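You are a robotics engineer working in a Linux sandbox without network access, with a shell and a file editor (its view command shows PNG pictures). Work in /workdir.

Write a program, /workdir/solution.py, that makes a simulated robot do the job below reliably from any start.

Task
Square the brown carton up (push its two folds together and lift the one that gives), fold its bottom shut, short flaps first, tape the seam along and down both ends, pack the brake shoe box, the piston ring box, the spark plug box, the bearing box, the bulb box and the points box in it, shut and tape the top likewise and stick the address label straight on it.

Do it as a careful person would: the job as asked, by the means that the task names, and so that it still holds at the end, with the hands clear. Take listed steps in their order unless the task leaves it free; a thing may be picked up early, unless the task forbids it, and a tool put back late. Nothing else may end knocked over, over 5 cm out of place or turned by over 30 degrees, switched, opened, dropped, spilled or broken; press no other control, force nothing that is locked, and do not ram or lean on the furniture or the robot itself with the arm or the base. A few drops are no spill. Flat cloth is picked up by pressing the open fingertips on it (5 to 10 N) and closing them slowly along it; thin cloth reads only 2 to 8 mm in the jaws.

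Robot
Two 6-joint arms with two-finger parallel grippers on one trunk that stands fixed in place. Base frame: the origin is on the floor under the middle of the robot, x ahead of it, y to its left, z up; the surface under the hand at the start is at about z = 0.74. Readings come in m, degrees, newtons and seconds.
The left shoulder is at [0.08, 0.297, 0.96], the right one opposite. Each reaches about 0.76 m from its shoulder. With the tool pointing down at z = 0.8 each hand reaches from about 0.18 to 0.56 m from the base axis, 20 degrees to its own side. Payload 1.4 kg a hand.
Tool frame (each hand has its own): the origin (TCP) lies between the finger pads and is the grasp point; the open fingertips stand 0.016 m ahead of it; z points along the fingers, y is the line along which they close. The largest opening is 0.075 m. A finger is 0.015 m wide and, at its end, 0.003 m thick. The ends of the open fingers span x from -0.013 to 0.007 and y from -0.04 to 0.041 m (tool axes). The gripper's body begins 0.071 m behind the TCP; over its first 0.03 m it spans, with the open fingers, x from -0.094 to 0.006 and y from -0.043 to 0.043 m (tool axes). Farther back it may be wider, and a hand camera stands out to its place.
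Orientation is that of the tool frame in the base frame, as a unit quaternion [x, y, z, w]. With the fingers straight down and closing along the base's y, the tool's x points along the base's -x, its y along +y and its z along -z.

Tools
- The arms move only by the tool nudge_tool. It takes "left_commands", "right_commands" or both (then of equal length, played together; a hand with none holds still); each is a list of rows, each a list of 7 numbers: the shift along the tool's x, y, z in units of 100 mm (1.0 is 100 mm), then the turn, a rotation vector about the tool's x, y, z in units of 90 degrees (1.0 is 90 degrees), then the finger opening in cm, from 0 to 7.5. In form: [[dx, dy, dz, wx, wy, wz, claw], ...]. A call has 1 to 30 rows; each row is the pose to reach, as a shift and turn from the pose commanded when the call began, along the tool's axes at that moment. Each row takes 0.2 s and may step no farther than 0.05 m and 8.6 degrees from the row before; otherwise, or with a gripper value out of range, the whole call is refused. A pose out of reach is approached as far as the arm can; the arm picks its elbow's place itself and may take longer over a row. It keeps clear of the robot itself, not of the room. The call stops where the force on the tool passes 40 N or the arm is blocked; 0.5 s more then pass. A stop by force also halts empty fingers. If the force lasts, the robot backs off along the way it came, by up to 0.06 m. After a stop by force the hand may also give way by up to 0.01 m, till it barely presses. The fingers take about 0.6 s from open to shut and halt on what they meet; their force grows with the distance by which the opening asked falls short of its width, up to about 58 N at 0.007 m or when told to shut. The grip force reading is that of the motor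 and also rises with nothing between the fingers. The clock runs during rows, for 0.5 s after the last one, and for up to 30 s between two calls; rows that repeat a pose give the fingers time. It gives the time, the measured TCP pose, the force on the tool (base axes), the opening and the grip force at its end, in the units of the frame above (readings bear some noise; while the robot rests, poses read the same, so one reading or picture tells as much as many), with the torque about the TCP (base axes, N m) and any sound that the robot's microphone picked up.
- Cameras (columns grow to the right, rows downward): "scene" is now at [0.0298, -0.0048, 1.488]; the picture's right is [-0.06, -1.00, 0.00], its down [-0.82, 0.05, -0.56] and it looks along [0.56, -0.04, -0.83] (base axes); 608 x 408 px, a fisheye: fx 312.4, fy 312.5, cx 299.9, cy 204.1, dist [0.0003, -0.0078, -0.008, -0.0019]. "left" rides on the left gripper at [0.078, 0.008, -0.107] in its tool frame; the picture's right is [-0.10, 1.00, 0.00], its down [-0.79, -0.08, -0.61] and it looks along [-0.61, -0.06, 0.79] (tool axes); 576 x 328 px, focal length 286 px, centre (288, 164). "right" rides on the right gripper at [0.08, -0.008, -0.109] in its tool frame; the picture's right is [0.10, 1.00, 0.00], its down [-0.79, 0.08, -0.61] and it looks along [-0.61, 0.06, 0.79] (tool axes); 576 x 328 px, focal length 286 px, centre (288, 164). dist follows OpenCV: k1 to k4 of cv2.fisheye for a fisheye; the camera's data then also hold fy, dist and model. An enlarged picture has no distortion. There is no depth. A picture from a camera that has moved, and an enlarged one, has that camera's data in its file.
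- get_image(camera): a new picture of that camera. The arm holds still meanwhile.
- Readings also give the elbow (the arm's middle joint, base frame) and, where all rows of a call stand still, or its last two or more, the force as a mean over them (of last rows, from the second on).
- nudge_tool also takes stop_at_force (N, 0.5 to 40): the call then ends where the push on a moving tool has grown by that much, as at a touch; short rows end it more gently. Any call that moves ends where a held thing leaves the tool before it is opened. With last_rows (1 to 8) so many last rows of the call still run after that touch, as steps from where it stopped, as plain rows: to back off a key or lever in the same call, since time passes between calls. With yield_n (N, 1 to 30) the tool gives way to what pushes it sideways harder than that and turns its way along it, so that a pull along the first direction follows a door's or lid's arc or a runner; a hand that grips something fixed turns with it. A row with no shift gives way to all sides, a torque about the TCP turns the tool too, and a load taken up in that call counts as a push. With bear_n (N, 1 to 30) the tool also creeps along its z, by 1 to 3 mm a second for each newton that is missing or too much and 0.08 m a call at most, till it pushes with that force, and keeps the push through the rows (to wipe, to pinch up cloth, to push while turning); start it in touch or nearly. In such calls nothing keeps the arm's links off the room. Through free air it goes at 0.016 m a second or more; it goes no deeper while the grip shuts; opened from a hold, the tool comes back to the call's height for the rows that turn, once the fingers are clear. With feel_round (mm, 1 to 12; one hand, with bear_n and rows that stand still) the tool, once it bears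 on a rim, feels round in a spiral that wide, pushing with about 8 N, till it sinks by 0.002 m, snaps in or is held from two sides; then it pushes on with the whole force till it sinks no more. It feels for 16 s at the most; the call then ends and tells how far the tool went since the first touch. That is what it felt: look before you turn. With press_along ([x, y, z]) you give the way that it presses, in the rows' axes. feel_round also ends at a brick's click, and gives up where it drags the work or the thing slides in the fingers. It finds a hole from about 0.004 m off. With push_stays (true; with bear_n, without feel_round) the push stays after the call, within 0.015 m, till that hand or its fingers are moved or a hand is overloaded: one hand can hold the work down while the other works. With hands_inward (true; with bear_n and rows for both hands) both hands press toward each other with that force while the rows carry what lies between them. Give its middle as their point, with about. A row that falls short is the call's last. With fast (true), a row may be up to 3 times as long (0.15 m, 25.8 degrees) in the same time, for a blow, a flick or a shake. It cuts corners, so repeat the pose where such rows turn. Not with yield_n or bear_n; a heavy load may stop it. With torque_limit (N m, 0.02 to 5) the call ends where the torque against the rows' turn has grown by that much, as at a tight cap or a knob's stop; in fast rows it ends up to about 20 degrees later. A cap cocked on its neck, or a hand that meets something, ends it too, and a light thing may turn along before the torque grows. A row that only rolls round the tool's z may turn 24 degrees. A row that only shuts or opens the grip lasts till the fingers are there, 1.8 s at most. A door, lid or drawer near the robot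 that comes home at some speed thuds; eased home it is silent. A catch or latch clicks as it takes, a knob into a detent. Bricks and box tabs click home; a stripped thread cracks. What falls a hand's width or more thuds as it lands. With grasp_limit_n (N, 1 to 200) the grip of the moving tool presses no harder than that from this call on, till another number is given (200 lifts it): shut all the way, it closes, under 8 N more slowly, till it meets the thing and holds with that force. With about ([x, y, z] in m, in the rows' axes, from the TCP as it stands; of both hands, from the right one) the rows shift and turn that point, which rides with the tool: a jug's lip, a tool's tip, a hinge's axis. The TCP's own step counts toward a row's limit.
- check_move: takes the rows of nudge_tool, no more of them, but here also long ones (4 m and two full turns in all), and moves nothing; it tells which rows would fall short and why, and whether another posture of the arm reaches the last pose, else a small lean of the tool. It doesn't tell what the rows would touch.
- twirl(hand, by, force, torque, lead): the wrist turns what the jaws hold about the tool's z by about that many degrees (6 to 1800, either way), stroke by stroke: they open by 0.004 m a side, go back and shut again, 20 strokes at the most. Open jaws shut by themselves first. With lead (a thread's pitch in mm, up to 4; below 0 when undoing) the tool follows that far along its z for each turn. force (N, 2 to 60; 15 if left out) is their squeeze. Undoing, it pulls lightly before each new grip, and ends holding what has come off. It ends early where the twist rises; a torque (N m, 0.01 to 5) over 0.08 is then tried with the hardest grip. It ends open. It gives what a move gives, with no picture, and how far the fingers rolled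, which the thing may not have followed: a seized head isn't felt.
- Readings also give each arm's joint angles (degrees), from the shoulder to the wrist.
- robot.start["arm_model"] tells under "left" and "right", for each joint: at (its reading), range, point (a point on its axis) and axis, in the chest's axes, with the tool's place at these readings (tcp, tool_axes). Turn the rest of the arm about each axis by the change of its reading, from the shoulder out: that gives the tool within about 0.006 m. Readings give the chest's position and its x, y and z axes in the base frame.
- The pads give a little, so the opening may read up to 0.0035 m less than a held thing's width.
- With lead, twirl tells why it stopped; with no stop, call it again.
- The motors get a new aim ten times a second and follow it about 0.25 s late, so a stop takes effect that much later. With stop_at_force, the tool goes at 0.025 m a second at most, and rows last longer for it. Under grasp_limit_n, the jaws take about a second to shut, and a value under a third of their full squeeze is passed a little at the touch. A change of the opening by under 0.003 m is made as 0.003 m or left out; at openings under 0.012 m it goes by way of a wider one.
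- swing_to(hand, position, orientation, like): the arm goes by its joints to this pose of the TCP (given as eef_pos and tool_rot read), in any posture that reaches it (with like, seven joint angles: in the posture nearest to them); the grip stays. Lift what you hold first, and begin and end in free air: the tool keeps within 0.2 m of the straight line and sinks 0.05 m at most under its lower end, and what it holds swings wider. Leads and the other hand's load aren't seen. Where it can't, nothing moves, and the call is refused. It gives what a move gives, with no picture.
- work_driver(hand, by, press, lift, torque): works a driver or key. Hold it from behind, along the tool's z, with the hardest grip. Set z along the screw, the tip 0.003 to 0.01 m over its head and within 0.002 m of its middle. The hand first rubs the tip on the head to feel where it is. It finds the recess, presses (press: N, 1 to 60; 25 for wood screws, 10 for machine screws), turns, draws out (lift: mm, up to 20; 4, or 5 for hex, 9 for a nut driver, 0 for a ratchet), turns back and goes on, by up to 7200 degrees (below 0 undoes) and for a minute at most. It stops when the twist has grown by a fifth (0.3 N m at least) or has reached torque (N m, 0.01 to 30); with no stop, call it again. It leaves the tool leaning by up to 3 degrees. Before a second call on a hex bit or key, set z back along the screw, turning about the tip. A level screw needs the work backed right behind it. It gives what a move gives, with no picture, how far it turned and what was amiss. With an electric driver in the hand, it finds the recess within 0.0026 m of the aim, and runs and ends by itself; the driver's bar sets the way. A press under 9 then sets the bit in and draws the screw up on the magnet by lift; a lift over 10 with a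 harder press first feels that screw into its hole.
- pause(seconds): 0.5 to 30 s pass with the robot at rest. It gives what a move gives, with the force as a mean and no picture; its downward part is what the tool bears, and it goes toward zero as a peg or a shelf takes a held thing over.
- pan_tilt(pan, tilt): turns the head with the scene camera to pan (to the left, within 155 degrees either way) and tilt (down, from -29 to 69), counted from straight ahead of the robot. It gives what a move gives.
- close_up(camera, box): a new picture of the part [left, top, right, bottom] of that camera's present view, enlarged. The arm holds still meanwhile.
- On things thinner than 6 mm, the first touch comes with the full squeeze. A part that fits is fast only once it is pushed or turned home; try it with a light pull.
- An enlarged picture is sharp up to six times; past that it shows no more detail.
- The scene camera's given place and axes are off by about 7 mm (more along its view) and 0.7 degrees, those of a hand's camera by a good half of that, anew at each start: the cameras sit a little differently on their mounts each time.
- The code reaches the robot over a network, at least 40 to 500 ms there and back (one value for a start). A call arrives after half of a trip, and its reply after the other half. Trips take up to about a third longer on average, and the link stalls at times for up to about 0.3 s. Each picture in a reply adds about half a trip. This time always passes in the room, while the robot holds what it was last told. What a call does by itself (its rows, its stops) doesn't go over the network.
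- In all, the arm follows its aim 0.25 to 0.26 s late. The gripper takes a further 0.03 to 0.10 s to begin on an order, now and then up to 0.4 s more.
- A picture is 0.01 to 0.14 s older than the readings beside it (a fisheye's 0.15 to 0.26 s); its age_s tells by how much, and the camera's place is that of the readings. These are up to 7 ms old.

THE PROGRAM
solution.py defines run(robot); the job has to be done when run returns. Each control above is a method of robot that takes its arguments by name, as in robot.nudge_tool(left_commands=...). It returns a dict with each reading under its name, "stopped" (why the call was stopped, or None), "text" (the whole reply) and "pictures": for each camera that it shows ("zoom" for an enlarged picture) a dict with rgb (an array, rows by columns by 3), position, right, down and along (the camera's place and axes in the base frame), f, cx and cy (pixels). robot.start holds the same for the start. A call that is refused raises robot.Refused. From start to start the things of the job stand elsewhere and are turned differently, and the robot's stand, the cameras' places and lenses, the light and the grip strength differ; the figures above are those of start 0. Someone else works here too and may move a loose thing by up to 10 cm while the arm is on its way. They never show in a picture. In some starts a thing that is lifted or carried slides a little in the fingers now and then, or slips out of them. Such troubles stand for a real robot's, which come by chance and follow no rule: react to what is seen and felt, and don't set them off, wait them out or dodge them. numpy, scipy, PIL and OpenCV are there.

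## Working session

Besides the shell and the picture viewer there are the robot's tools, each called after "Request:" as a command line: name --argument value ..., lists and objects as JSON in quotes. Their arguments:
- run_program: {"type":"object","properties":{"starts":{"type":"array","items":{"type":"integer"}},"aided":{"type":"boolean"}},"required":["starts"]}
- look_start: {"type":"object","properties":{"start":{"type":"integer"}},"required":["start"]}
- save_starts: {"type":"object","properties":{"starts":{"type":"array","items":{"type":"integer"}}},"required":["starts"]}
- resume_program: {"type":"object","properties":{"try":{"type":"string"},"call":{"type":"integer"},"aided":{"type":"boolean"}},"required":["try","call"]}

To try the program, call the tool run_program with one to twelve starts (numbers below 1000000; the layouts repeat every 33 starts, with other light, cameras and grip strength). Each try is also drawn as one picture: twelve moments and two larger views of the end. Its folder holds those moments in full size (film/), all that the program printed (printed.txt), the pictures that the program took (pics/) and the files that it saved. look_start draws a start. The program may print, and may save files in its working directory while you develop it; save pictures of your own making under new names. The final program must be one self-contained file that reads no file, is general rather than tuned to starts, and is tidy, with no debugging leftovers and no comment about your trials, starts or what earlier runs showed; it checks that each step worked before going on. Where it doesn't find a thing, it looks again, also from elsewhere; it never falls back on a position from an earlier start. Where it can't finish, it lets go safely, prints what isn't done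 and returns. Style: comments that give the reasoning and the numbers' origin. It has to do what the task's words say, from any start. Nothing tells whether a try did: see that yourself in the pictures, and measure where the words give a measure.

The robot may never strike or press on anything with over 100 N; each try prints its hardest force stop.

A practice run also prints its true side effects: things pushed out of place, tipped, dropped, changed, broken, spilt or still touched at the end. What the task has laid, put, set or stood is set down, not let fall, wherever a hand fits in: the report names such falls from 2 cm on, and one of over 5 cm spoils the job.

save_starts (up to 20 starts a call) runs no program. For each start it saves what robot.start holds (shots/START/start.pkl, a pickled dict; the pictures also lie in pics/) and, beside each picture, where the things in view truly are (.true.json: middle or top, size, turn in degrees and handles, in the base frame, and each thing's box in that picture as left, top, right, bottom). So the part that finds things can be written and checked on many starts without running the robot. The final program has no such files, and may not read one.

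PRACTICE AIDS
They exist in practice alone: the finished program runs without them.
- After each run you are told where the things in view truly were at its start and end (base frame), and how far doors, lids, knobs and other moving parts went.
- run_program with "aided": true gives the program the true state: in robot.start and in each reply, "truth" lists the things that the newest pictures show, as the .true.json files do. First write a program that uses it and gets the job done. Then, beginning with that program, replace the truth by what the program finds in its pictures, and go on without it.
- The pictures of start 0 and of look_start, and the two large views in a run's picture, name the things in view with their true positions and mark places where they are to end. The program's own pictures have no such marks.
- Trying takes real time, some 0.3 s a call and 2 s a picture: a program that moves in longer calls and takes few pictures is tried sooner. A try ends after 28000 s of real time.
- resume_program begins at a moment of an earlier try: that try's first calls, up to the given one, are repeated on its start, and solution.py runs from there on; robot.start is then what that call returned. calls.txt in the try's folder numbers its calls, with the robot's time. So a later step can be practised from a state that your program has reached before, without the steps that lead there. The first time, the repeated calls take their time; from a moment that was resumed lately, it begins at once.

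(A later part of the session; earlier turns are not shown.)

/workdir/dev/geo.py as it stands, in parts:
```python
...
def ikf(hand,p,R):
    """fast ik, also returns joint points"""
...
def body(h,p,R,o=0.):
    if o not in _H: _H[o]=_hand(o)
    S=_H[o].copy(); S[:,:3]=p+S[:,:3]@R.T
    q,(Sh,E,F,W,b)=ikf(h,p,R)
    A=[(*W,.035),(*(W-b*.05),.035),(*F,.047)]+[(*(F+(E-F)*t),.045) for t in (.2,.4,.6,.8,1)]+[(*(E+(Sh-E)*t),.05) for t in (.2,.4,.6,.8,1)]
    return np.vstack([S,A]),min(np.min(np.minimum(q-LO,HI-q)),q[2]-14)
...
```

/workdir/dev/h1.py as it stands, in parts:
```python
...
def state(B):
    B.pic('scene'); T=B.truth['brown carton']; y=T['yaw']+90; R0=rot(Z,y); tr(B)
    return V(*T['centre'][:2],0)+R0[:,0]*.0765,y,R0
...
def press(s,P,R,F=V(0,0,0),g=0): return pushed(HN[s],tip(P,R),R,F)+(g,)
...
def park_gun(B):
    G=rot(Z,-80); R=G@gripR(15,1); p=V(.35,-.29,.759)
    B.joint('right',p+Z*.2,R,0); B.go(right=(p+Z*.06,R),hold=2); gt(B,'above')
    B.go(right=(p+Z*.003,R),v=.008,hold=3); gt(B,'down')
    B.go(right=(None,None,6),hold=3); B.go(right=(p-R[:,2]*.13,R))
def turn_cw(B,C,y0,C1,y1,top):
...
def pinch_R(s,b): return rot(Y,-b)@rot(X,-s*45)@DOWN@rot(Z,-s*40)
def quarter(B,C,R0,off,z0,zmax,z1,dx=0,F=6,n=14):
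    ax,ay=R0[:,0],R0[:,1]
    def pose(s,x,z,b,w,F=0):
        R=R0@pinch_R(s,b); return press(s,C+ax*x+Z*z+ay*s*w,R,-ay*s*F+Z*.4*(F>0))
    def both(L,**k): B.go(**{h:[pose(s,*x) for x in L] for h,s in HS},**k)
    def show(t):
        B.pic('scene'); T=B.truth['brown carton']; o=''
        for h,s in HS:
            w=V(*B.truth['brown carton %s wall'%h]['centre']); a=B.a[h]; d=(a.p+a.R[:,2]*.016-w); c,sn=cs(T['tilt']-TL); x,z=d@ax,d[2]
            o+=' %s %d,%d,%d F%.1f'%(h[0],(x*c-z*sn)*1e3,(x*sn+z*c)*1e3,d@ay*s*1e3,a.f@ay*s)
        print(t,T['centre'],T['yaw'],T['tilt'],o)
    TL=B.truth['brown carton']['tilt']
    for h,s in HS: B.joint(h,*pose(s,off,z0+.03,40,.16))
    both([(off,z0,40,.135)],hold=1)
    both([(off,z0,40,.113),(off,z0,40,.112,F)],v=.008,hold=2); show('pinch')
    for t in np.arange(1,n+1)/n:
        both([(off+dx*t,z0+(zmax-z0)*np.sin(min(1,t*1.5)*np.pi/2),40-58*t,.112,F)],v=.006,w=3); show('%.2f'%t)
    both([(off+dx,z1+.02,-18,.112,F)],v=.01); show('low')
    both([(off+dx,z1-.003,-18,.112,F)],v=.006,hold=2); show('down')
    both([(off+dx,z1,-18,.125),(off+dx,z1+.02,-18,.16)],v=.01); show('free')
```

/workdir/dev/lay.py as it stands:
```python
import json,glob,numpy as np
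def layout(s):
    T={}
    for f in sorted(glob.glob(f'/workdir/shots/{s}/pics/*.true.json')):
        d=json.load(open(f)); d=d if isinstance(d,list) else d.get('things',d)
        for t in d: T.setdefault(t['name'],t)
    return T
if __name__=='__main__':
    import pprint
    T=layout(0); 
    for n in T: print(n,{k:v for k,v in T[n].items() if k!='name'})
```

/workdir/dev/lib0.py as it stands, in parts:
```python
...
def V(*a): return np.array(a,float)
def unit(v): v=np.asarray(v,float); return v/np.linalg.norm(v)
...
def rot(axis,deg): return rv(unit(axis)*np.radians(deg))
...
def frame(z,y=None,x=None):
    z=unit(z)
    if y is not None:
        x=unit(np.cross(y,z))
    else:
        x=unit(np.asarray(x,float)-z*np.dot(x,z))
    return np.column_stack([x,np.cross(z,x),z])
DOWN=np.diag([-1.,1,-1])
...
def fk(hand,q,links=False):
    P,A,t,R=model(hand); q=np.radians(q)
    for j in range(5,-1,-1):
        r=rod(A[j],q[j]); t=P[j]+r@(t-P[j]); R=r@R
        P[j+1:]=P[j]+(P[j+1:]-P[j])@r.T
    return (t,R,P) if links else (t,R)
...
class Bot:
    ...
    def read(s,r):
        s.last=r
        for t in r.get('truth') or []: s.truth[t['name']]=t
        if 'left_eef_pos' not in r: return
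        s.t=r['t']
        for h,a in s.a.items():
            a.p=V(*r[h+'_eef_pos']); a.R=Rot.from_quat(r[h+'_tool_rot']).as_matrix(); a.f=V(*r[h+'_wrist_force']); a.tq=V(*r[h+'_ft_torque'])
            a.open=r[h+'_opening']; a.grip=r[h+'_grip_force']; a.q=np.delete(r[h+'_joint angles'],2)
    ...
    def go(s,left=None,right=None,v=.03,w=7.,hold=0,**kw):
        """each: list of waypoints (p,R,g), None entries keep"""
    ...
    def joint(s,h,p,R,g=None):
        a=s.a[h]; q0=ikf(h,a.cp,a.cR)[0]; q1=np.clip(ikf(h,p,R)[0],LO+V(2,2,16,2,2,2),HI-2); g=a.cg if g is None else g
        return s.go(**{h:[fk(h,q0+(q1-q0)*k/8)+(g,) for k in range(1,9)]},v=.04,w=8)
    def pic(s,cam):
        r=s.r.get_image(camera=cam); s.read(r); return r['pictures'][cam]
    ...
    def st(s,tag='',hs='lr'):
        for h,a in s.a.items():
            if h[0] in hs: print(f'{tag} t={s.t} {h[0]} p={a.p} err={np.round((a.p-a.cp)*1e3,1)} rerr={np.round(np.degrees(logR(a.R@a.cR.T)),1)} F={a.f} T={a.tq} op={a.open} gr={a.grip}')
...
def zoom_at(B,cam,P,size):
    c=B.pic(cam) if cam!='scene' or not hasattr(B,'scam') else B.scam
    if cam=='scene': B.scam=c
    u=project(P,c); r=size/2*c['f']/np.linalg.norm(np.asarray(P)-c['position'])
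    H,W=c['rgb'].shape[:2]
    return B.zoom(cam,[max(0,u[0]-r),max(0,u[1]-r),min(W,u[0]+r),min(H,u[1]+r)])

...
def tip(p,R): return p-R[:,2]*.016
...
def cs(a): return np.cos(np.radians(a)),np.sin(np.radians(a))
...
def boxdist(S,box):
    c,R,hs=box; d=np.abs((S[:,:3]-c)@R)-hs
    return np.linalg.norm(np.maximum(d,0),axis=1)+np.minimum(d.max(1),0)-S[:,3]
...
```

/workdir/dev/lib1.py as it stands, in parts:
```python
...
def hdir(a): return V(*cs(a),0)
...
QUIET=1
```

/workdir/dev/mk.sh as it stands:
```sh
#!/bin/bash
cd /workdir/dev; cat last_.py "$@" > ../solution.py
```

View /workdir/v/m.png

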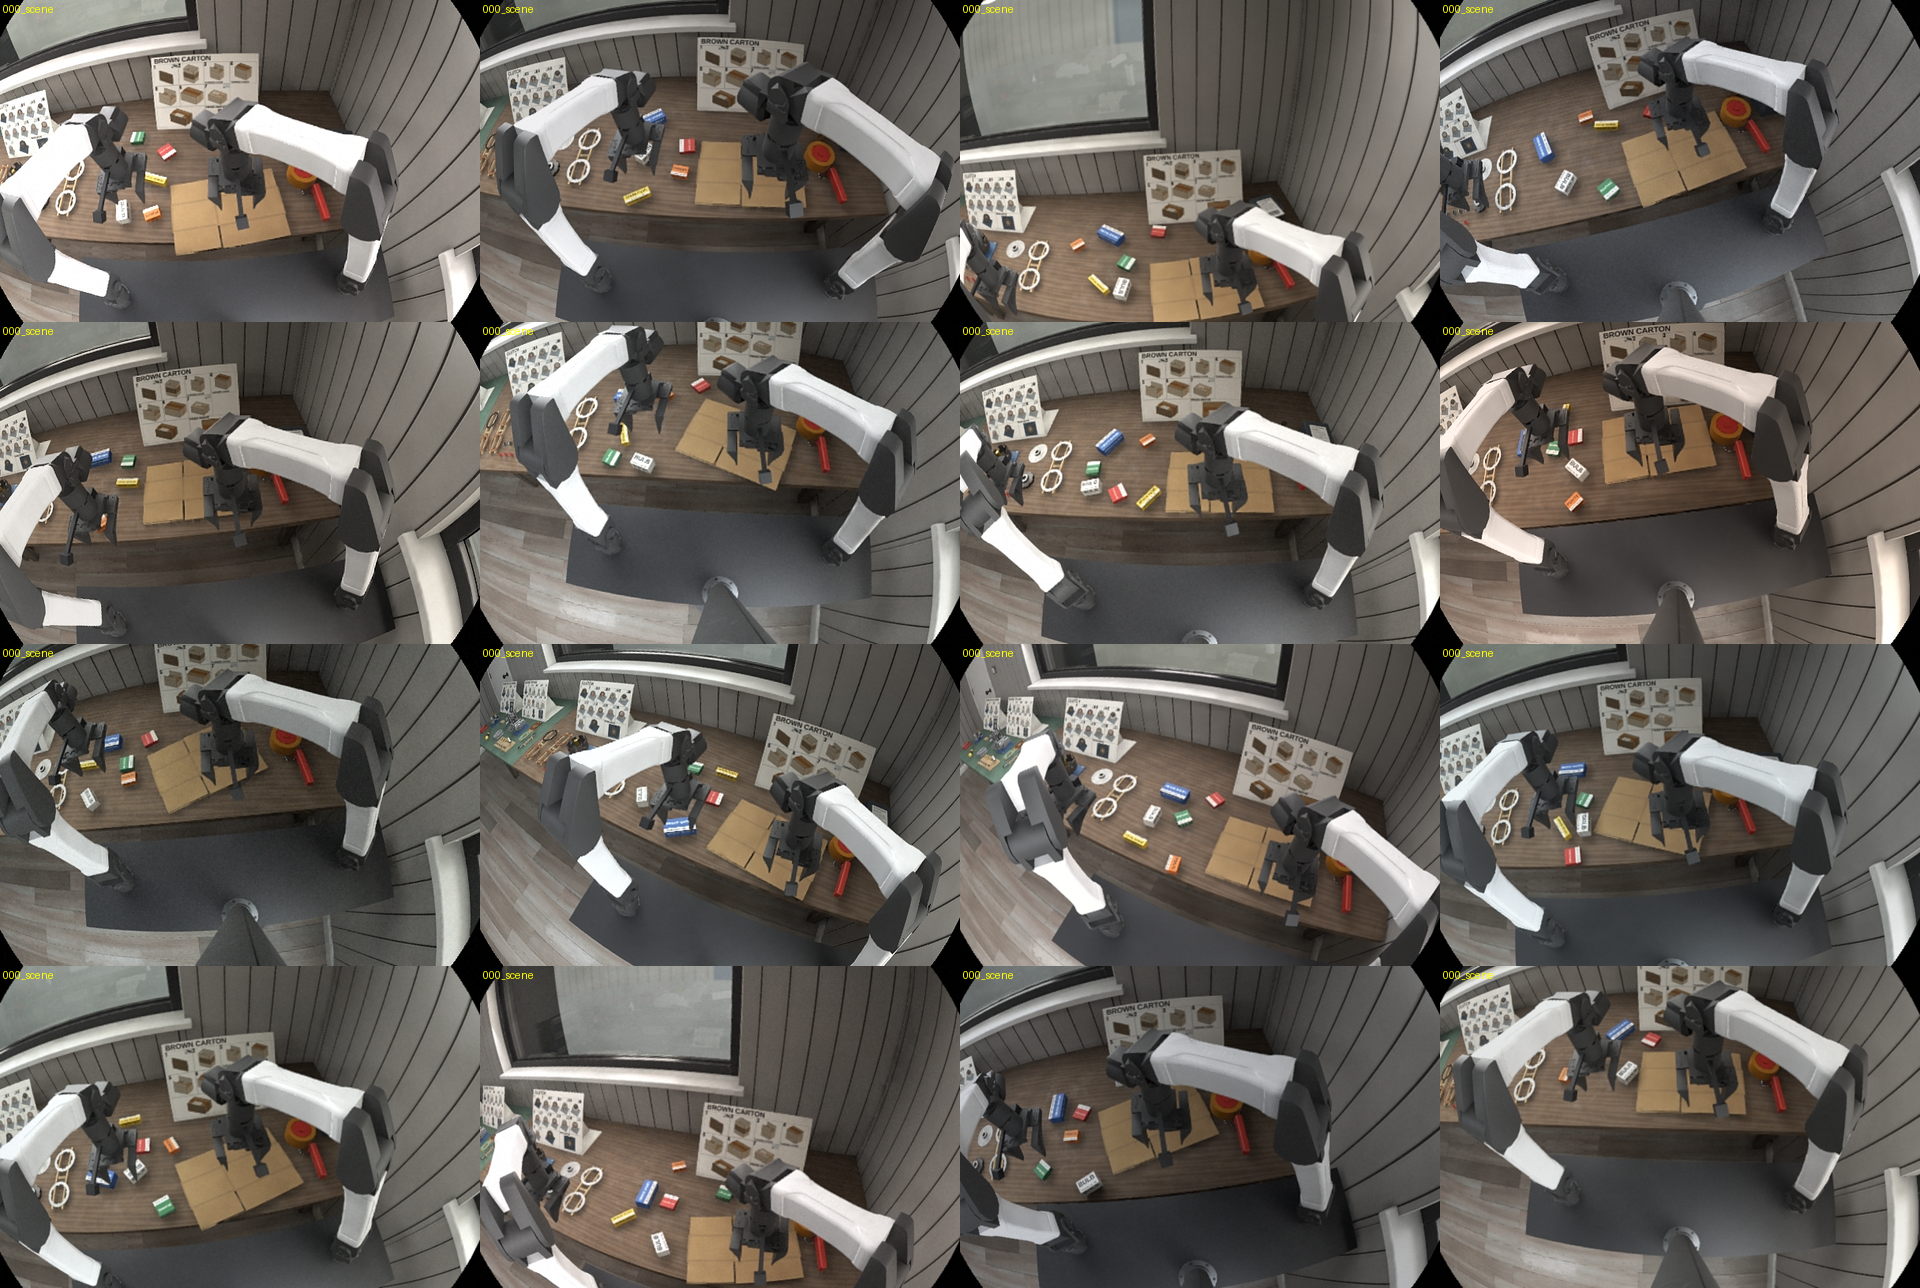

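```bash
cd /workdir/dev; python3 - <<'E'
s=open('h1.py').read()
s=s.replace("    def show(t):\n","    def show(t):\n        if QUIET and t not in ('free','low'): return\n")
open('h1.py','w').write(s)
E
cat > h3.py <<'E'
BOX={'brake shoe box':(.11,.052,.036),'piston ring box':(.056,.056,.018),'spark plug box':(.09,.026,.026),'bearing box':(.054,.054,.022),'bulb box':(.07,.04,.038),'points box':(.055,.038,.024)}
def boxof(B,n):
    t=B.truth[n]; return V(*t['centre']),rot(Z,t['yaw']),V(*BOX[n])/2
def walls(B):
    B.pic('scene'); l,r=(V(*B.truth['brown carton %s wall'%h]['centre']) for h in ('left','right'))
    C=(l+r)/2*[1,1,0]; y=B.truth['brown carton']['yaw']+90; y=(y+90)%180-90; return C,y,rot(Z,y)
def grasps(h,box,obs):
    c,Rb,hs=box; out=[]
    for k in range(4):
        Rk=Rb@rot(Z,90*k); half=hs[[k%2,1-k%2,2]]
        if half[1]>.03: continue
        for b in range(-10,61,10):
          for sh in (0,.5):
            R=Rk@rot(Y,-b)@DOWN; p=c-Rk[:,0]*half[0]*sh*min(1,.04/half[0]); p[2]=max(.74+.022,c[2]+half[2]-.004)-.012*(1-cs(b)[0])
            o=round(min(.075,2*half[1]+.025),3); S,m=body(h,p,R,o); m=min(m,body(h,p+Z*.05,R,o)[1])
            g=min([boxdist(S,x).min() for x in obs]+[(S[6:,2]-S[6:,3]-.74).min()+.005])
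            out.append((min(m/8,g/.008,1.5)-b*.004-sh*.2,p,R,o,m,g,b))
    return max(out,key=lambda o:o[0])
def via(B,h,p,R,g,z=.97):
    a=B.a[h]; q0=ikf(h,a.cp,a.cR)[0]; q1=ikf(h,p,R)[0]; W=[]
    for t in np.linspace(0,1,11)[1:]:
        pp,RR=fk(h,q0+(q1-q0)*t); W.append((pp,RR,g))
    B.go(**{h:W},v=.04,w=8)
def transfer(B,n,spot,obs):
    h='left'; box=boxof(B,n); sc,p,R,o,m,g,b=grasps(h,box,obs+[boxof(B,k) for k in BOX if k!=n and k in B.truth]); print(n,'grasp',round(sc,2),round(m),round(g,3),b)
    via(B,h,p+Z*.06-R[:,2]*.05,R,o*100); B.go(left=(p+Z*.03-R[:,2]*.02,R),hold=1); e=(B.L.cp-B.L.p)*[1,1,0]; B.go(left=(p+e,R),v=.01,hold=1)
    B.go(left=(None,None,0),hold=5,grasp_limit_n=15); pg,Rg=B.L.p.copy(),B.L.R.copy(); B.st('grip','l')
    B.go(left=(p+Z*.07-R[:,2]*.04,R),v=.015)
    def at(y): T=rot(Z,y); return V(spot[0],spot[1],box[0][2])+T@(p-box[0]),T@R
    y=max(range(-180,180,10),key=lambda y:min(30,body(h,*at(y))[1])-abs(y)*.02); p1,R1=at(y)
    via(B,h,p1+Z*.08,R1,0); B.go(left=(p1+Z*.02,R1),hold=1); B.go(left=(p1-Z*.002,R1),v=.008,hold=1); B.go(left=(None,None,o*100),hold=2); B.go(left=(p1+Z*.06-R1[:,2]*.05,R1))
    via(B,h,V(.25,.45,.98),DOWN,7); B.pic('scene'); print(B.truth[n]['centre'],B.truth[n]['yaw'])
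def pack(B,n,C,R0,u,lean,zb,bp=10,beta=4,w=-.043,depth=.012,inset=.016):
    h='left'; c,Rb,hs=boxof(B,n); top=c[2]+hs[2]
    def cand(k):
        Rk=Rb@rot(Z,90*k); R=Rk@rot(Y,bp)@DOWN; return tip(V(c[0],c[1],top-depth)-Rk[:,0]*(hs[0]-inset),R),R
    p,R=max((cand(k) for k in ((0,1,2,3) if hs[0]==hs[1] else (0,2))),key=lambda x:min(25,body(h,*x)[1])+10*x[1][0,0]*-1); o=min(7.5,hs[1]*200+2.4)
    via(B,h,p+Z*.1,R,o); B.go(left=(p+Z*.03,R),hold=1); e=B.L.cp-B.L.p; B.go(left=(p+e,R),v=.008,hold=2)
    B.go(left=(None,None,0),hold=5,grasp_limit_n=20); B.st('grip','l')
    B.go(left=(p+Z*.12,R),v=.015,hold=1); B.pic('scene'); t=B.truth[n]; print('lifted',np.round((V(*t['centre'])-B.L.p)@B.L.R*1e3),t['tilt'],B.L.open)
    R=R0@rot(X,lean)@rot(Y,beta)@DOWN; P=C+R0@V(w,u,0)+Z*zb; p=tip(P,R); hi=tip(C+R0@V(w,u*.75,0)+Z*.965,R)
    print('margins',body(h,hi,R)[1],body(h,p,R)[1])
    via(B,h,V(.3,.28,.99),rot(Z,-10)@DOWN,0); via(B,h,hi,R,0); B.go(left=(hi,R),hold=1); e=(B.L.cp-B.L.p)*[1,1,0]
    mid=(hi+p)/2; B.go(left=(mid+e,R),v=.015,hold=1); e+=(mid-B.L.p)*.7
    B.go(left=(p+e+Z*.015,R),v=.012,hold=1); e+=(p+Z*.015-B.L.p)*.7; B.go(left=(p+e,R),v=.006,hold=2); B.st('in','l'); zoom_at(B,'scene',C+Z*.85,.32); t0=B.truth[n]
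    B.go(left=(None,None,hs[1]*200+.7),hold=3); B.go(left=[(mid+e,R),(hi+e,R)],v=.015); via(B,h,V(.25,.4,.98),DOWN,7); zoom_at(B,'scene',C+Z*.85,.32); t=B.truth[n]
    print(n,np.round((V(*t0['centre'])-C)@R0*1e3),t0['tilt'],'->',np.round((V(*t['centre'])-C)@R0*1e3),t['tilt'],t['yaw'])
E
cat > h2.py <<'E'
def run(robot):
    B=Bot(robot); B.Rt.cg=0; top=.917
    B.joint('left',V(.25,.45,.98),DOWN,0)
    park_gun(B); B.joint('right',V(.3,-.3,.98),DOWN,0)
    C,y,R0=state(B)
    turn_cw(B,C,y,V(.44,.04,0),-3,top); C,y,R0=state(B)
    quarter(B,C,R0,-.038,.875,.935,.74+.077+.038,dx=.04,n=7); C,y,R0=walls(B); print(C,y)
    quarter(B,C,R0,-.017,.83,.885,.832,dx=.03,n=7); C,y,R0=walls(B); print(C,y)
    B.joint('right',V(.25,-.35,.98),DOWN,0); B.go(left=(B.L.cp+V(0,.05,.1),)); B.joint('left',V(.25,.45,.98),DOWN,7); C,y,R0=walls(B)
    for n,t in B.truth.items():
        if 'carton' in n: print(n[6:],t.get('centre',t.get('top')),t.get('pivot'))
    pack(B,'points box',C,R0,.072,17,.748+.04)
    C,y,R0=walls(B); pack(B,'bulb box',C,R0,.028,0,.748+.04)
E
./mk.sh lib0.py lib1.py geo.py h1.py h3.py h2.py
cat > t4.py <<'E'
for f in ('lib0','lib1','geo','h1','h3'): exec(open(f'/workdir/dev/{f}.py').read())
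for C in (V(.35,0,0),V(.42,.04,0),V(.47,.0,0),V(.47,.07,0)):
  for y in (0,20):
    R0=rot(Z,y); o=[]
    for u,lean in ((.072,17),(0,0),(-.075,-17)):
        R=R0@rot(X,lean)@rot(Y,4)@DOWN
        o.append([round(body('left',tip(C+R0@V(-.043,u*k,0)+Z*z,R),R)[1]) for z,k in ((.965,.75),(.79,1))])
    print(C,y,o,R[:,2])
E
python3 t4.py
```

```text
[0.35 0.   0.  ] 0 [[-15, 24], [-3, 34], [14, 48]] [-0.0698 -0.2917 -0.954 ]
[0.35 0.   0.  ] 20 [[-17, 23], [0, 36], [20, 52]] [ 0.0342 -0.2979 -0.954 ]
[0.42 0.04 0.  ] 0 [[-26, 20], [-12, 29], [5, 40]] [-0.0698 -0.2917 -0.954 ]
[0.42 0.04 0.  ] 20 [[-28, 18], [-9, 30], [12, 46]] [ 0.0342 -0.2979 -0.954 ]
[0.47 0.   0.  ] 0 [[-79, 0], [-87, 8], [-58, 19]] [-0.0698 -0.2917 -0.954 ]
[0.47 0.   0.  ] 20 [[-77, -1], [-81, 12], [-41, 24]] [ 0.0342 -0.2979 -0.954 ]
[0.47 0.07 0.  ] 0 [[-56, 16], [-43, 22], [-19, 32]] [-0.0698 -0.2917 -0.954 ]
[0.47 0.07 0.  ] 20 [[-60, 13], [-38, 24], [-1, 39]] [ 0.0342 -0.2979 -0.954 ]
```

```bash
cd /workdir/dev; python3 - <<'E'
s=open('h3.py').read()
s=s.replace("def pack(","""def eased(h,P,R):
    ax=np.cross(-Z,unit((P-V(.06,.3 if h=='left' else -.3,0))*[1,1,0]))
    for a in range(0,60,2):
        T=rot(ax,a)@R
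        if body(h,tip(P,T),T)[1]>6: break
    return tip(P,T),T
def pack(""")
a=s.index("    R=R0@rot(X,lean)"); b=s.index("B.st('in','l')")
s=s[:a]+"""    R=R0@rot(X,lean)@rot(Y,beta)@DOWN; e=V(0,0,0)
    def at(z):
        k=np.interp(z,[.80,.96],[0,1]); p,T=eased(h,C+R0@V(w,u*(1-.3*k),0)+Z*z,R); return p+e,T
    via(B,h,*eased(h,V(.3,.26,.96),DOWN),0); via(B,h,*at(.96),0); B.go(left=at(.96),hold=1); e+=(B.L.cp-B.L.p)*[1,1,0]
    for zs in ((.93,.9,.87),(.85,.83,zb+.015),(zb,)):
        B.go(left=[at(z) for z in zs],v=.012,w=4,hold=1); e+=(B.L.cp-e-B.L.p)*.7
    """+s[b:]
s=s.replace("B.go(left=[(mid+e,R),(hi+e,R)],v=.015)","B.go(left=[at(z) for z in (.83,.87,.9,.93,.96)],v=.015)")
s=s.replace("B.go(left=(p+Z*.12,R),v=.015,hold=1)","B.go(left=(p+Z*.08,R),v=.015,hold=1)").replace("via(B,h,p+Z*.1,R,o)","via(B,h,p+Z*.08,R,o)")
open('h3.py','w').write(s)
s=open('h1.py').read()
s=s.replace("dx=0,F=6,n=14):","dx=0,F=6,n=14,dy=0):").replace("press(s,C+ax*x+Z*z+ay*s*w","press(s,C+ax*x+Z*z+ay*(s*w+dy*np.clip((40-b)/58,0,1))")
open('h1.py','w').write(s)
E
sed -i 's/dx=.03,n=7)/dx=.01,n=7,dy=.04)/' h2.py; ./mk.sh lib0.py lib1.py geo.py h1.py h3.py h2.py
```

```text
(no output)
```

Request:
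resume_program --try "036_start6" --call 208 --aided true

```text
start 6: the program ran to its end; ended at 545 s after 88 calls; force stops 5, the hardest at 102 N; side effects: pk points was dropped, not set down; points box was let fall 15 cm into its place; picture: runs/043_start6/film.png
truly, at the start (base frame, m): brown carton middle [0.428, 0.005, 0.742], turned -90.0 degrees; brake shoe box middle [0.633, 0.356, 0.758], turned 139.0 degrees; brown carton inside top [0.383, 0.005, 0.818], turned -90.0 degrees; piston ring box middle [0.319, 0.185, 0.749], turned -45.0 degrees; spark plug box middle [0.647, 0.238, 0.753], turned -120.0 degrees; bearing box middle [0.596, -0.023, 0.751], turned -162.0 degrees; bulb box middle [0.289, 0.289, 0.759], turned -14.0 degrees; points box middle [0.382, 0.402, 0.752], turned -140.0 degrees; address label middle [0.543, -0.475, 0.815], turned -90.0 degrees; brown carton back bottom flap middle [0.339, -0.145, 0.751], turned to 0.0 degrees (shut 90.0, open 0.0); brown carton front bottom flap middle [0.339, 0.005, 0.742], turned to 0.0 degrees (shut 90.0, open 0.0); brown carton left bottom flap middle [0.343, 0.04, 0.748], turned to 0.0 degrees (shut 90.0, open 0.0); brown carton left wall middle [0.428, 0.04, 0.748], turned to 2.0 degrees (shut 90.0, open 0.0); brown carton back wall middle [0.428, -0.145, 0.751], turned to 178.0 degrees (shut 90.0, open 0.0); brown carton left top flap middle [0.513, 0.04, 0.748], turned to 0.0 degrees (shut 90.0, open 0.0); brown carton front top flap middle [0.517, 0.005, 0.742], turned to 0.0 degrees (shut 90.0, open 0.0)
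truly, at the end (base frame, m): brown carton middle [0.471, 0.064, 0.895], turned -99.0 degrees; brake shoe box middle [0.633, 0.356, 0.758], turned 139.0 degrees; piston ring box middle [0.337, 0.219, 0.749], turned -41.0 degrees; spark plug box middle [0.647, 0.238, 0.753], turned -120.0 degrees; bearing box middle [0.596, -0.023, 0.751], turned -162.0 degrees; bulb box middle [0.454, 0.083, 0.916], turned -10.0 degrees; points box middle [0.324, 0.157, 0.752], turned 124.0 degrees; address label middle [0.543, -0.475, 0.815], turned -90.0 degrees; red tape gun middle [0.365, -0.339, 0.769], turned -82.0 degrees; brown carton left top flap middle [0.404, 0.183, 0.818], turned to 1.4 degrees (shut 90.0, open 0.0); steel plate middle [0.393, 0.59, 0.753], turned -80.0 degrees; brown carton front top flap middle [0.385, 0.077, 0.886], turned to 14.3 degrees (shut 90.0, open 0.0); brown carton left wall middle [0.488, 0.171, 0.818], turned to 87.5 degrees (shut 90.0, open 0.0); plate rest middle [0.468, 0.59, 0.746], turned -90.0 degrees; brown carton right top flap middle [0.37, -0.037, 0.819], turned to -0.0 degrees (shut 90.0, open 0.0); brown carton right wall middle [0.454, -0.05, 0.818], turned to 87.5 degrees (shut 90.0, open 0.0)
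truly, parts that move: brown carton back bottom flap turns from 90 (shut) to 0 (open) degrees: 0 at the start, 0 to 90.3 on the way, 90.1 at the end; brown carton front bottom flap turns from 90 (shut) to 0 (open) degrees: 0 at the start, 0 to 90.2 on the way, 90.1 at the end; brown carton left bottom flap turns from 90 (shut) to 0 (open) degrees: 0 at the start, 0 to 92.3 on the way, 89.8 at the end; brown carton left wall turns from 90 (shut) to 0 (open) degrees: 2 at the start, 2 to 87.6 on the way, 87.5 at the end; brown carton back wall turns from 90 (shut) to 0 (open) degrees: 178 at the start, 92.4 to 178 on the way, 92.4 at the end; brown carton left top flap turns from 90 (shut) to 0 (open) degrees: 0 at the start, 0 to 1.4 on the way, 1.4 at the end; brown carton front top flap turns from 90 (shut) to 0 (open) degrees: 0 at the start, 0 to 14.4 on the way, 14.3 at the end; brown carton right bottom flap turns from 90 (shut) to 0 (open) degrees: 90 at the start, 89.8 to 90 on the way, 89.8 at the end
2, 0.077, 0.905] -79.0 175  l -5,16,52 F-0.5 r 0,38,39 F-0.7
[0.3815 0.0795 0.    ] 11.0
carton [0.382, 0.077, 0.905] None
carton inside [0.443, 0.061, 0.911] None
carton back bottom flap [0.431, 0.09, 0.789] [0.43, 0.093, 0.751]
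carton left bottom flap [0.412, 0.161, 0.835] [0.406, 0.198, 0.837]
carton back wall [0.381, 0.083, 0.751] [0.402, -0.025, 0.744]
carton left wall [0.36, 0.189, 0.837] [0.359, 0.19, 0.762]
carton front bottom flap [0.431, 0.09, 0.866] [0.432, 0.086, 0.905]
carton right bottom flap [0.441, 0.017, 0.82] [0.449, -0.021, 0.819]
carton back top flap [0.294, 0.066, 0.752] [0.331, 0.073, 0.751]
carton right wall [0.403, -0.03, 0.818] [0.403, -0.031, 0.894]
carton front top flap [0.295, 0.06, 0.904] [0.332, 0.067, 0.905]
carton left top flap [0.277, 0.172, 0.837] [0.314, 0.18, 0.837]
carton right top flap [0.32, -0.046, 0.819] [0.357, -0.039, 0.819]
grip t=483.4 l p=[0.3745 0.3944 0.7663] err=[4.9 3.6 6.4] rerr=[-0.4 -1.2  0.3] F=[-0.5  0.3  0.2] T=[ 0.02  0.03 -0.02] op=0.0371 gr=17.2
lifted [-13.  -1.  13.] 2 0.0371
  NOTE 496.9 ['stopped in row 6 (left hand): the force on the tool passed its limit at 46 N (the readings are from after the stop); the commanded pose is now the measured one']
  NOTE 499.3 ['stopped in row 9 (left hand): the force on the tool passed its limit at 43 N (the readings are from after the stop); the commanded pose is now the measured one']
in t=499.3 l p=[0.304  0.129  0.9316] err=[0. 0. 0.] rerr=[0. 0. 0.] F=[-1.3  1.2  3.6] T=[-0.02  0.07 -0.04] op=0.0384 gr=17.6
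  NOTE 504.1 ['heard: thud', 'stopped in row 9 (left hand): the force on the tool passed its limit at 102 N (the readings are from after the stop); the commanded pose is now the measured one']
points box [-59.  63. 925.] 6 -> [-42.  87. 752.] 0 124.0
grip t=517.2 l p=[0.2739 0.2916 0.7794] err=[ 4.7 -3.4 -0.1] rerr=[-0.9 -1.   0.3] F=[ 0.1  0.9 -0.3] T=[-0.02  0.02  0.02] op=0.0388 gr=17.3
lifted [-18.   1.  18.] 1 0.0388
  NOTE 531.8 ['stopped in row 11 (left hand): the force on the tool passed its limit at 41 N (the readings are from after the stop); the commanded pose is now the measured one']
  NOTE 534.9 ['stopped in row 12 (left hand): the force on the tool passed its limit at 41 N (the readings are from after the stop); the commanded pose is now the measured one']
in t=534.9 l p=[0.439  0.0846 0.9142] err=[0. 0. 0.] rerr=[0. 0. 0.] F=[ 4.8 -1.7  7. ] T=[ 0.12 -0.02 -0.03] op=0.0388 gr=17.6
bulb box [-23.  21. 916.] 1 -> [-20.  23. 916.] 0 -10.0
```

```bash
cd /workdir/runs; head -12 043_start6/printed.txt | cut -c1-400
```

```text
 396.2 C[0.388, -0.04, 0.866] y-21.0 t90 fbf=90.2 ftf=1 lbf=92.1 rbf=89.9 rw=87.4
 413.4 C[0.328, 0.034, 0.866] y-77.0 t90 rw=87.4 rbf=89.9 lw=87.4 lbf=92.1 bw=92.6 bbf=90.2 fbf=90.2 ltf=1.2
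  MARGIN right -8.2804780228103 [ 0.4296 -0.0487  0.9567]
  NOTE 431.9 ['right hand out of reach, approached as far as the arm can: row 3 (row 3: joint 4 at its end (1 is at the shoulder); short by 0.005 m and 3.0 degrees)']
low [0.388, 0.049, 0.907] -79.0 174  l -39,15,2 F12.7 r -49,20,0 F13.1
  MARGIN right -3.7374837898280475 [ 0.4464 -0.1145  0.8858]
  NOTE 438.8 ['right hand out of reach, approached as far as the arm can: row 9 (row 9: joint 4 at its end (1 is at the shoulder); short by 0.009 m and 0.0 degrees)']
free [0.39, 0.05, 0.895] -77.0 180  l -61,11,28 F-1.3 r -54,11,10 F0.4
[0.3905 0.047  0.    ] 13.0
low [0.401, 0.087, 0.908] -79.0 170  l -6,20,3 F6.7 r -1,35,2 F7.2
free [0.382, 0.077, 0.905] -79.0 175  l -5,16,52 F-0.5 r 0,38,39 F-0.7
[0.3815 0.0795 0.    ] 11.0
```

View /workdir/runs/043_start6/film.png

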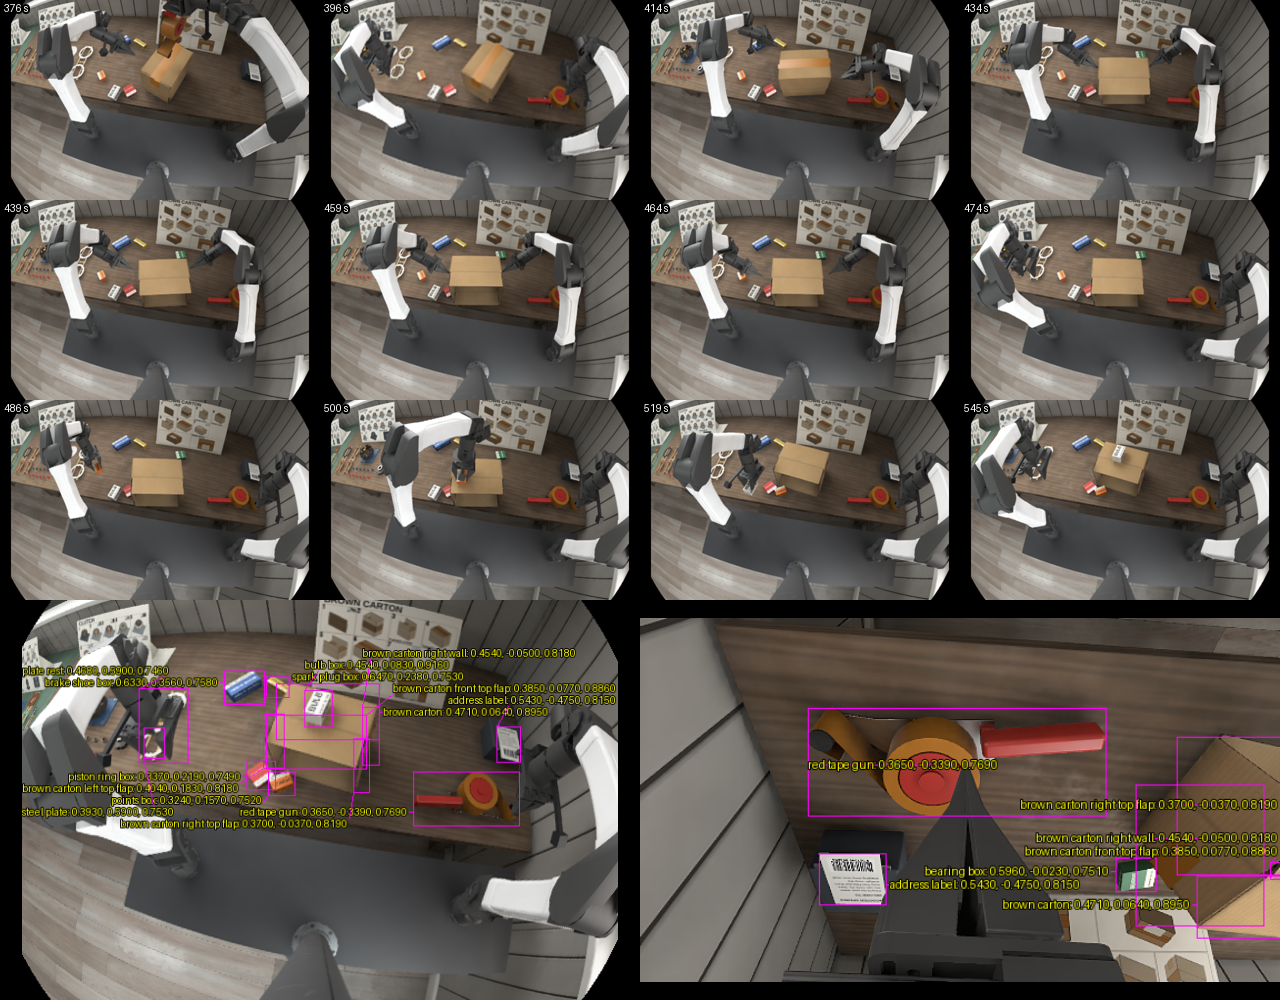

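```bash
cd /workdir/dev; python3 - <<'E'
s=open('h1.py').read()
s=s.replace("R=R0@pinch_R(s,b); return press","R=pinch_R(s,b*.75+5); return press")
open('h1.py','w').write(s)
s=open('h2.py').read()
s=s.replace("quarter(B,C,R0,-.017,.83,.885,.832,dx=.01,n=7,dy=.04); C,y,R0=walls(B); print(C,y)","quarter(B,C,R0,-.042,.82,.90,.835,dx=.05,n=7,dy=.03); C,y,R0=walls(B); print(C,y)\n    if abs(B.truth['brown carton']['centre'][2]-.797)>.01: return")
s=s.replace("-.038,.875,.935","-.038,.868,.925")
open('h2.py','w').write(s)
E
./mk.sh lib0.py lib1.py geo.py h1.py h3.py h2.py
```

```text
(no output)
```

Request:
resume_program --try "036_start6" --call 208 --aided true

```text
start 6: the program ran to its end; ended at 542 s after 89 calls; force stops 0; side effects: points box was let fall 3 cm into its place; picture: runs/044_start6/film.png
truly, at the start (base frame, m): brown carton middle [0.428, 0.005, 0.742], turned -90.0 degrees; brake shoe box middle [0.633, 0.356, 0.758], turned 139.0 degrees; brown carton inside top [0.383, 0.005, 0.818], turned -90.0 degrees; piston ring box middle [0.319, 0.185, 0.749], turned -45.0 degrees; spark plug box middle [0.647, 0.238, 0.753], turned -120.0 degrees; bearing box middle [0.596, -0.023, 0.751], turned -162.0 degrees; bulb box middle [0.289, 0.289, 0.759], turned -14.0 degrees; points box middle [0.382, 0.402, 0.752], turned -140.0 degrees; address label middle [0.543, -0.475, 0.815], turned -90.0 degrees; brown carton back bottom flap middle [0.339, -0.145, 0.751], turned to 0.0 degrees (shut 90.0, open 0.0); brown carton front bottom flap middle [0.339, 0.005, 0.742], turned to 0.0 degrees (shut 90.0, open 0.0); brown carton left bottom flap middle [0.343, 0.04, 0.748], turned to 0.0 degrees (shut 90.0, open 0.0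); brown carton left wall middle [0.428, 0.04, 0.748], turned to 2.0 degrees (shut 90.0, open 0.0); brown carton back wall middle [0.428, -0.145, 0.751], turned to 178.0 degrees (shut 90.0, open 0.0); brown carton left top flap middle [0.513, 0.04, 0.748], turned to 0.0 degrees (shut 90.0, open 0.0); brown carton front top flap middle [0.517, 0.005, 0.742], turned to 0.0 degrees (shut 90.0, open 0.0)
truly, at the end (base frame, m): brown carton middle [0.492, 0.075, 0.792], turned -92.0 degrees; brake shoe box middle [0.633, 0.356, 0.758], turned 139.0 degrees; piston ring box middle [0.318, 0.215, 0.749], turned -48.0 degrees; spark plug box middle [0.647, 0.238, 0.753], turned -120.0 degrees; bearing box middle [0.596, -0.023, 0.751], turned -162.0 degrees; bulb box middle [0.393, 0.094, 0.765], turned -6.0 degrees; address label middle [0.543, -0.475, 0.815], turned -90.0 degrees; red tape gun middle [0.365, -0.338, 0.769], turned -81.0 degrees; brown carton left top flap middle [0.418, 0.185, 0.877], turned to 1.2 degrees (shut 90.0, open 0.0); steel plate middle [0.393, 0.59, 0.753], turned -80.0 degrees; brown carton left wall middle [0.418, 0.186, 0.792], turned to 87.4 degrees (shut 90.0, open 0.0); brown carton back top flap middle [0.339, 0.073, 0.881], turned to 1.0 degrees (shut 90.0, open 0.0); brown carton right top flap middle [0.412, -0.037, 0.877], turned to 1.5 degrees (shut 90.0, open 0.0); plate rest middle [0.468, 0.59, 0.746], turned -90.0 degrees; brown carton left bottom flap middle [0.418, 0.148, 0.746], turned to 89.9 degrees (shut 90.0, open 0.0); brown carton back wall middle [0.338, 0.073, 0.792], turned to 92.6 degrees (shut 90.0, open 0.0)
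truly, parts that move: brown carton back bottom flap turns from 90 (shut) to 0 (open) degrees: 0 at the start, 0 to 90.3 on the way, 90.2 at the end; brown carton front bottom flap turns from 90 (shut) to 0 (open) degrees: 0 at the start, 0 to 90.2 on the way, 90.1 at the end; brown carton left bottom flap turns from 90 (shut) to 0 (open) degrees: 0 at the start, 0 to 92.3 on the way, 89.9 at the end; brown carton left wall turns from 90 (shut) to 0 (open) degrees: 2 at the start, 2 to 87.5 on the way, 87.4 at the end; brown carton back wall turns from 90 (shut) to 0 (open) degrees: 178 at the start, 92.6 to 178 on the way, 92.6 at the end; brown carton left top flap turns from 90 (shut) to 0 (open) degrees: 0 at the start, 0 to 1.2 on the way, 1.2 at the end; brown carton front top flap turns from 90 (shut) to 0 (open) degrees: 0 at the start, 0 to 0.9 on the way, 0.8 at the end; brown carton right bottom flap turns from 90 (shut) to 0 (open) degrees: 90 at the start, 89.9 to 90 on the way, 89.9 at the end
 396.2 C[0.39, -0.036, 0.866] y-20.0 t90 fbf=90.2 ftf=0.9 lbf=92.3 rbf=90
 414.3 C[0.358, 0.04, 0.866] y-87.0 t90 lw=87.4 rw=87.4 lbf=92.2 rbf=89.9 ltf=1.2 bbf=90.2 fbf=90.2 bw=92.6
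low [0.419, 0.045, 0.915] -90.0 171  l -39,10,2 F7.0 r -45,13,2 F4.9
free [0.423, 0.047, 0.895] -89.0 180  l -56,8,46 F-2.6 r -55,11,49 F-0.9
[0.4235 0.0435 0.    ] 1.0
low [0.501, 0.074, 0.822] -93.0 98  l 45,3,0 F6.5 r 54,0,3 F6.9
free [0.492, 0.075, 0.792] -92.0 90  l 65,-10,45 F-2.5 r 55,-12,47 F-0.4
[0.415 0.074 0.   ] -2.0
  MARGIN left -9.85082762280534 [0.4299 0.2949 0.9662]
  NOTE 469.7 ['left hand out of reach, approached as far as the arm can: row 3 (row 3: joint 4 at its end (1 is at the shoulder); short by 0.012 m and 0.0 degrees)']
carton [0.492, 0.075, 0.792] None
carton inside [0.431, 0.079, 0.767] None
carton back bottom flap [0.376, 0.072, 0.742] [0.338, 0.073, 0.742]
carton left bottom flap [0.418, 0.148, 0.746] [0.418, 0.186, 0.746]
carton back wall [0.338, 0.073, 0.792] [0.337, -0.037, 0.792]
carton left wall [0.418, 0.186, 0.792] [0.343, 0.183, 0.792]
carton front bottom flap [0.454, 0.076, 0.742] [0.492, 0.075, 0.742]
carton right bottom flap [0.411, 0.0, 0.746] [0.412, -0.038, 0.746]
carton back top flap [0.339, 0.073, 0.881] [0.338, 0.073, 0.843]
carton right wall [0.412, -0.038, 0.792] [0.487, -0.035, 0.792]
carton front top flap [0.491, 0.075, 0.881] [0.492, 0.075, 0.843]
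carton left top flap [0.418, 0.185, 0.877] [0.418, 0.186, 0.839]
carton right top flap [0.412, -0.037, 0.877] [0.412, -0.038, 0.839]
grip t=483.1 l p=[0.3769 0.3957 0.7675] err=[ 5.4  6.3 11.9] rerr=[ 1.2 -1.4 -0.2] F=[-1.2  0.4  1. ] T=[ 0.03  0.   -0.01] op=0.0371 gr=17.2
lifted [-10.  -2.  15.] 2 0.0371
in t=498.9 l p=[0.3772 0.1423 0.8054] err=[ 4.  -0.2 10.7] rerr=[-0.2 -1.8  0.2] F=[ 0.3 -1.4  2.4] T=[0.01 0.02 0.03] op=0.0371 gr=17.0
points box [-31.  70. 791.] 19 -> [-31.  72. 759.] 0 177.0
grip t=517.8 l p=[0.2744 0.2936 0.7786] err=[5.5 2.7 6.5] rerr=[ 0.  -1.1  0.3] F=[-0.8  0.8  0.5] T=[-0.06 -0.02  0.01] op=0.0388 gr=16.9
lifted [-17.  -0.  17.] 1 0.0388
in t=533.2 l p=[0.3763 0.1016 0.8046] err=[ 5.7 -1.8 10.7] rerr=[ 0.  -1.7  0. ] F=[ 0.4 -1.4  1.7] T=[-0.02  0.01  0.03] op=0.0388 gr=18.1
bulb box [-25.  26. 786.] 6 -> [-23.  19. 765.] 5 -6.0
```

```bash
cd /workdir/dev; cat > t4.py <<'E'
for f in ('lib0','lib1','geo','h1','h3'): exec(open(f'/workdir/dev/{f}.py').read())
from lay import layout
def labR(az,tau,s,psi=0): return rot(Z,az)@rot(Y,tau)@rot(Z,psi)@frame(X,y=Z*s)
for st in (6,2,14,26,28,20,15,22,4):
    t=layout(st)['address label']; az=t['yaw']+90; E=V(*t['centre'])-hdir(az)*.045
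    print(st,E.round(2),az,[[[round(body('right',tip(E,labR(az,tau,s,psi)),labR(az,tau,s,psi))[1]) for tau in (10,30)] for psi in (-35,0,35)] for s in (1,-1)])
print(labR(0,0,1))
E
python3 t4.py
```

```text
6 [ 0.5  -0.48  0.82] 0.0 [[[-13, 25], [5, 46], [11, 23]], [[-6, 25], [-9, 15], [0, -19]]]
2 [ 0.72 -0.44  0.82] 13.0 [[[30, 40], [35, 42], [-80, -140]], [[25, 20], [23, 13], [8, -15]]]
14 [ 0.41 -0.4   0.82] 5.0 [[[-47, 4], [-17, 21], [7, 22]], [[-32, 12], [-41, 8], [-27, -33]]]
26 [ 0.43 -0.53  0.82] -8.0 [[[-24, 18], [-1, 38], [8, 22]], [[-17, 20], [-18, 12], [-16, -29]]]
28 [ 0.52 -0.56  0.82] 13.0 [[[3, 35], [28, 40], [-108, -85]], [[-2, 11], [14, -6], [-23, -58]]]
20 [ 0.59 -0.48  0.82] 38.0 [[[17, 48], [15, 32], [-271, -231]], [[6, 1], [-2, -27], [-134, -101]]]
15 [ 0.52 -0.32  0.82] -17.0 [[[13, -4], [-13, 21], [-3, 31]], [[16, 26], [-3, 39], [-15, 27]]]
22 [ 0.58 -0.36  0.82] 17.0 [[[-2, 33], [15, 49], [11, 23]], [[3, 22], [3, 14], [2, -18]]]
4 [ 0.6  -0.32  0.82] 0.0 [[[8, 24], [6, 33], [27, 36]], [[22, 39], [5, 29], [12, 18]]]
[[0. 0. 1.]
 [1. 0. 0.]
 [0. 1. 0.]]
```

```bash
cd /workdir/dev; cat >> h3.py <<'E'
def labR(az,tau,psi=0): return rot(Z,az)@rot(Y,tau)@rot(Z,psi)@frame(X,y=Z)
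def lab(B,tag):
    t=B.truth['address label']; print(tag,B.t,{k:v for k,v in t.items() if k not in('name','box')},B.Rt.p,B.Rt.open)
E
cat > h2.py <<'E'
def run(robot):
    B=Bot(robot); B.Rt.cg=0; top=.917
    B.joint('left',V(.25,.45,.98),DOWN,0)
    park_gun(B); B.joint('right',V(.3,-.3,.98),DOWN,0)
    C,y,R0=state(B); t=B.truth['address label']; az=t['yaw']+90; A=hdir(az); L=V(*t['centre']); zoom_at(B,'scene',L,.25)
    R=labR(az,30); E=L-A*.042
    via(B,'right',tip(E-A*.05+Z*.08,R),R,3); B.go(right=(tip(E-A*.045+Z*.004,R),R),hold=1); e=B.Rt.cp-B.Rt.p; B.go(right=(B.Rt.cp+e,R),hold=1); B.pic('right'); B.st('','r')
    B.go(right=(tip(E+e,R),R),v=.008,hold=1); B.pic('right'); zoom_at(B,'scene',L,.25); B.st('','r')
    B.go(right=(None,None,0),hold=4,grasp_limit_n=20); B.pic('right'); lab(B,'shut')
    for d in (.02,.05,.09,.12):
        B.go(right=(tip(E+e-A*d+Z*d*.6,R),R),v=.008,hold=1); B.pic('right'); lab(B,d)
    zoom_at(B,'scene',L-A*.1+Z*.05,.25)
E
./mk.sh lib0.py lib1.py geo.py h1.py h3.py h2.py
```

```text
(no output)
```

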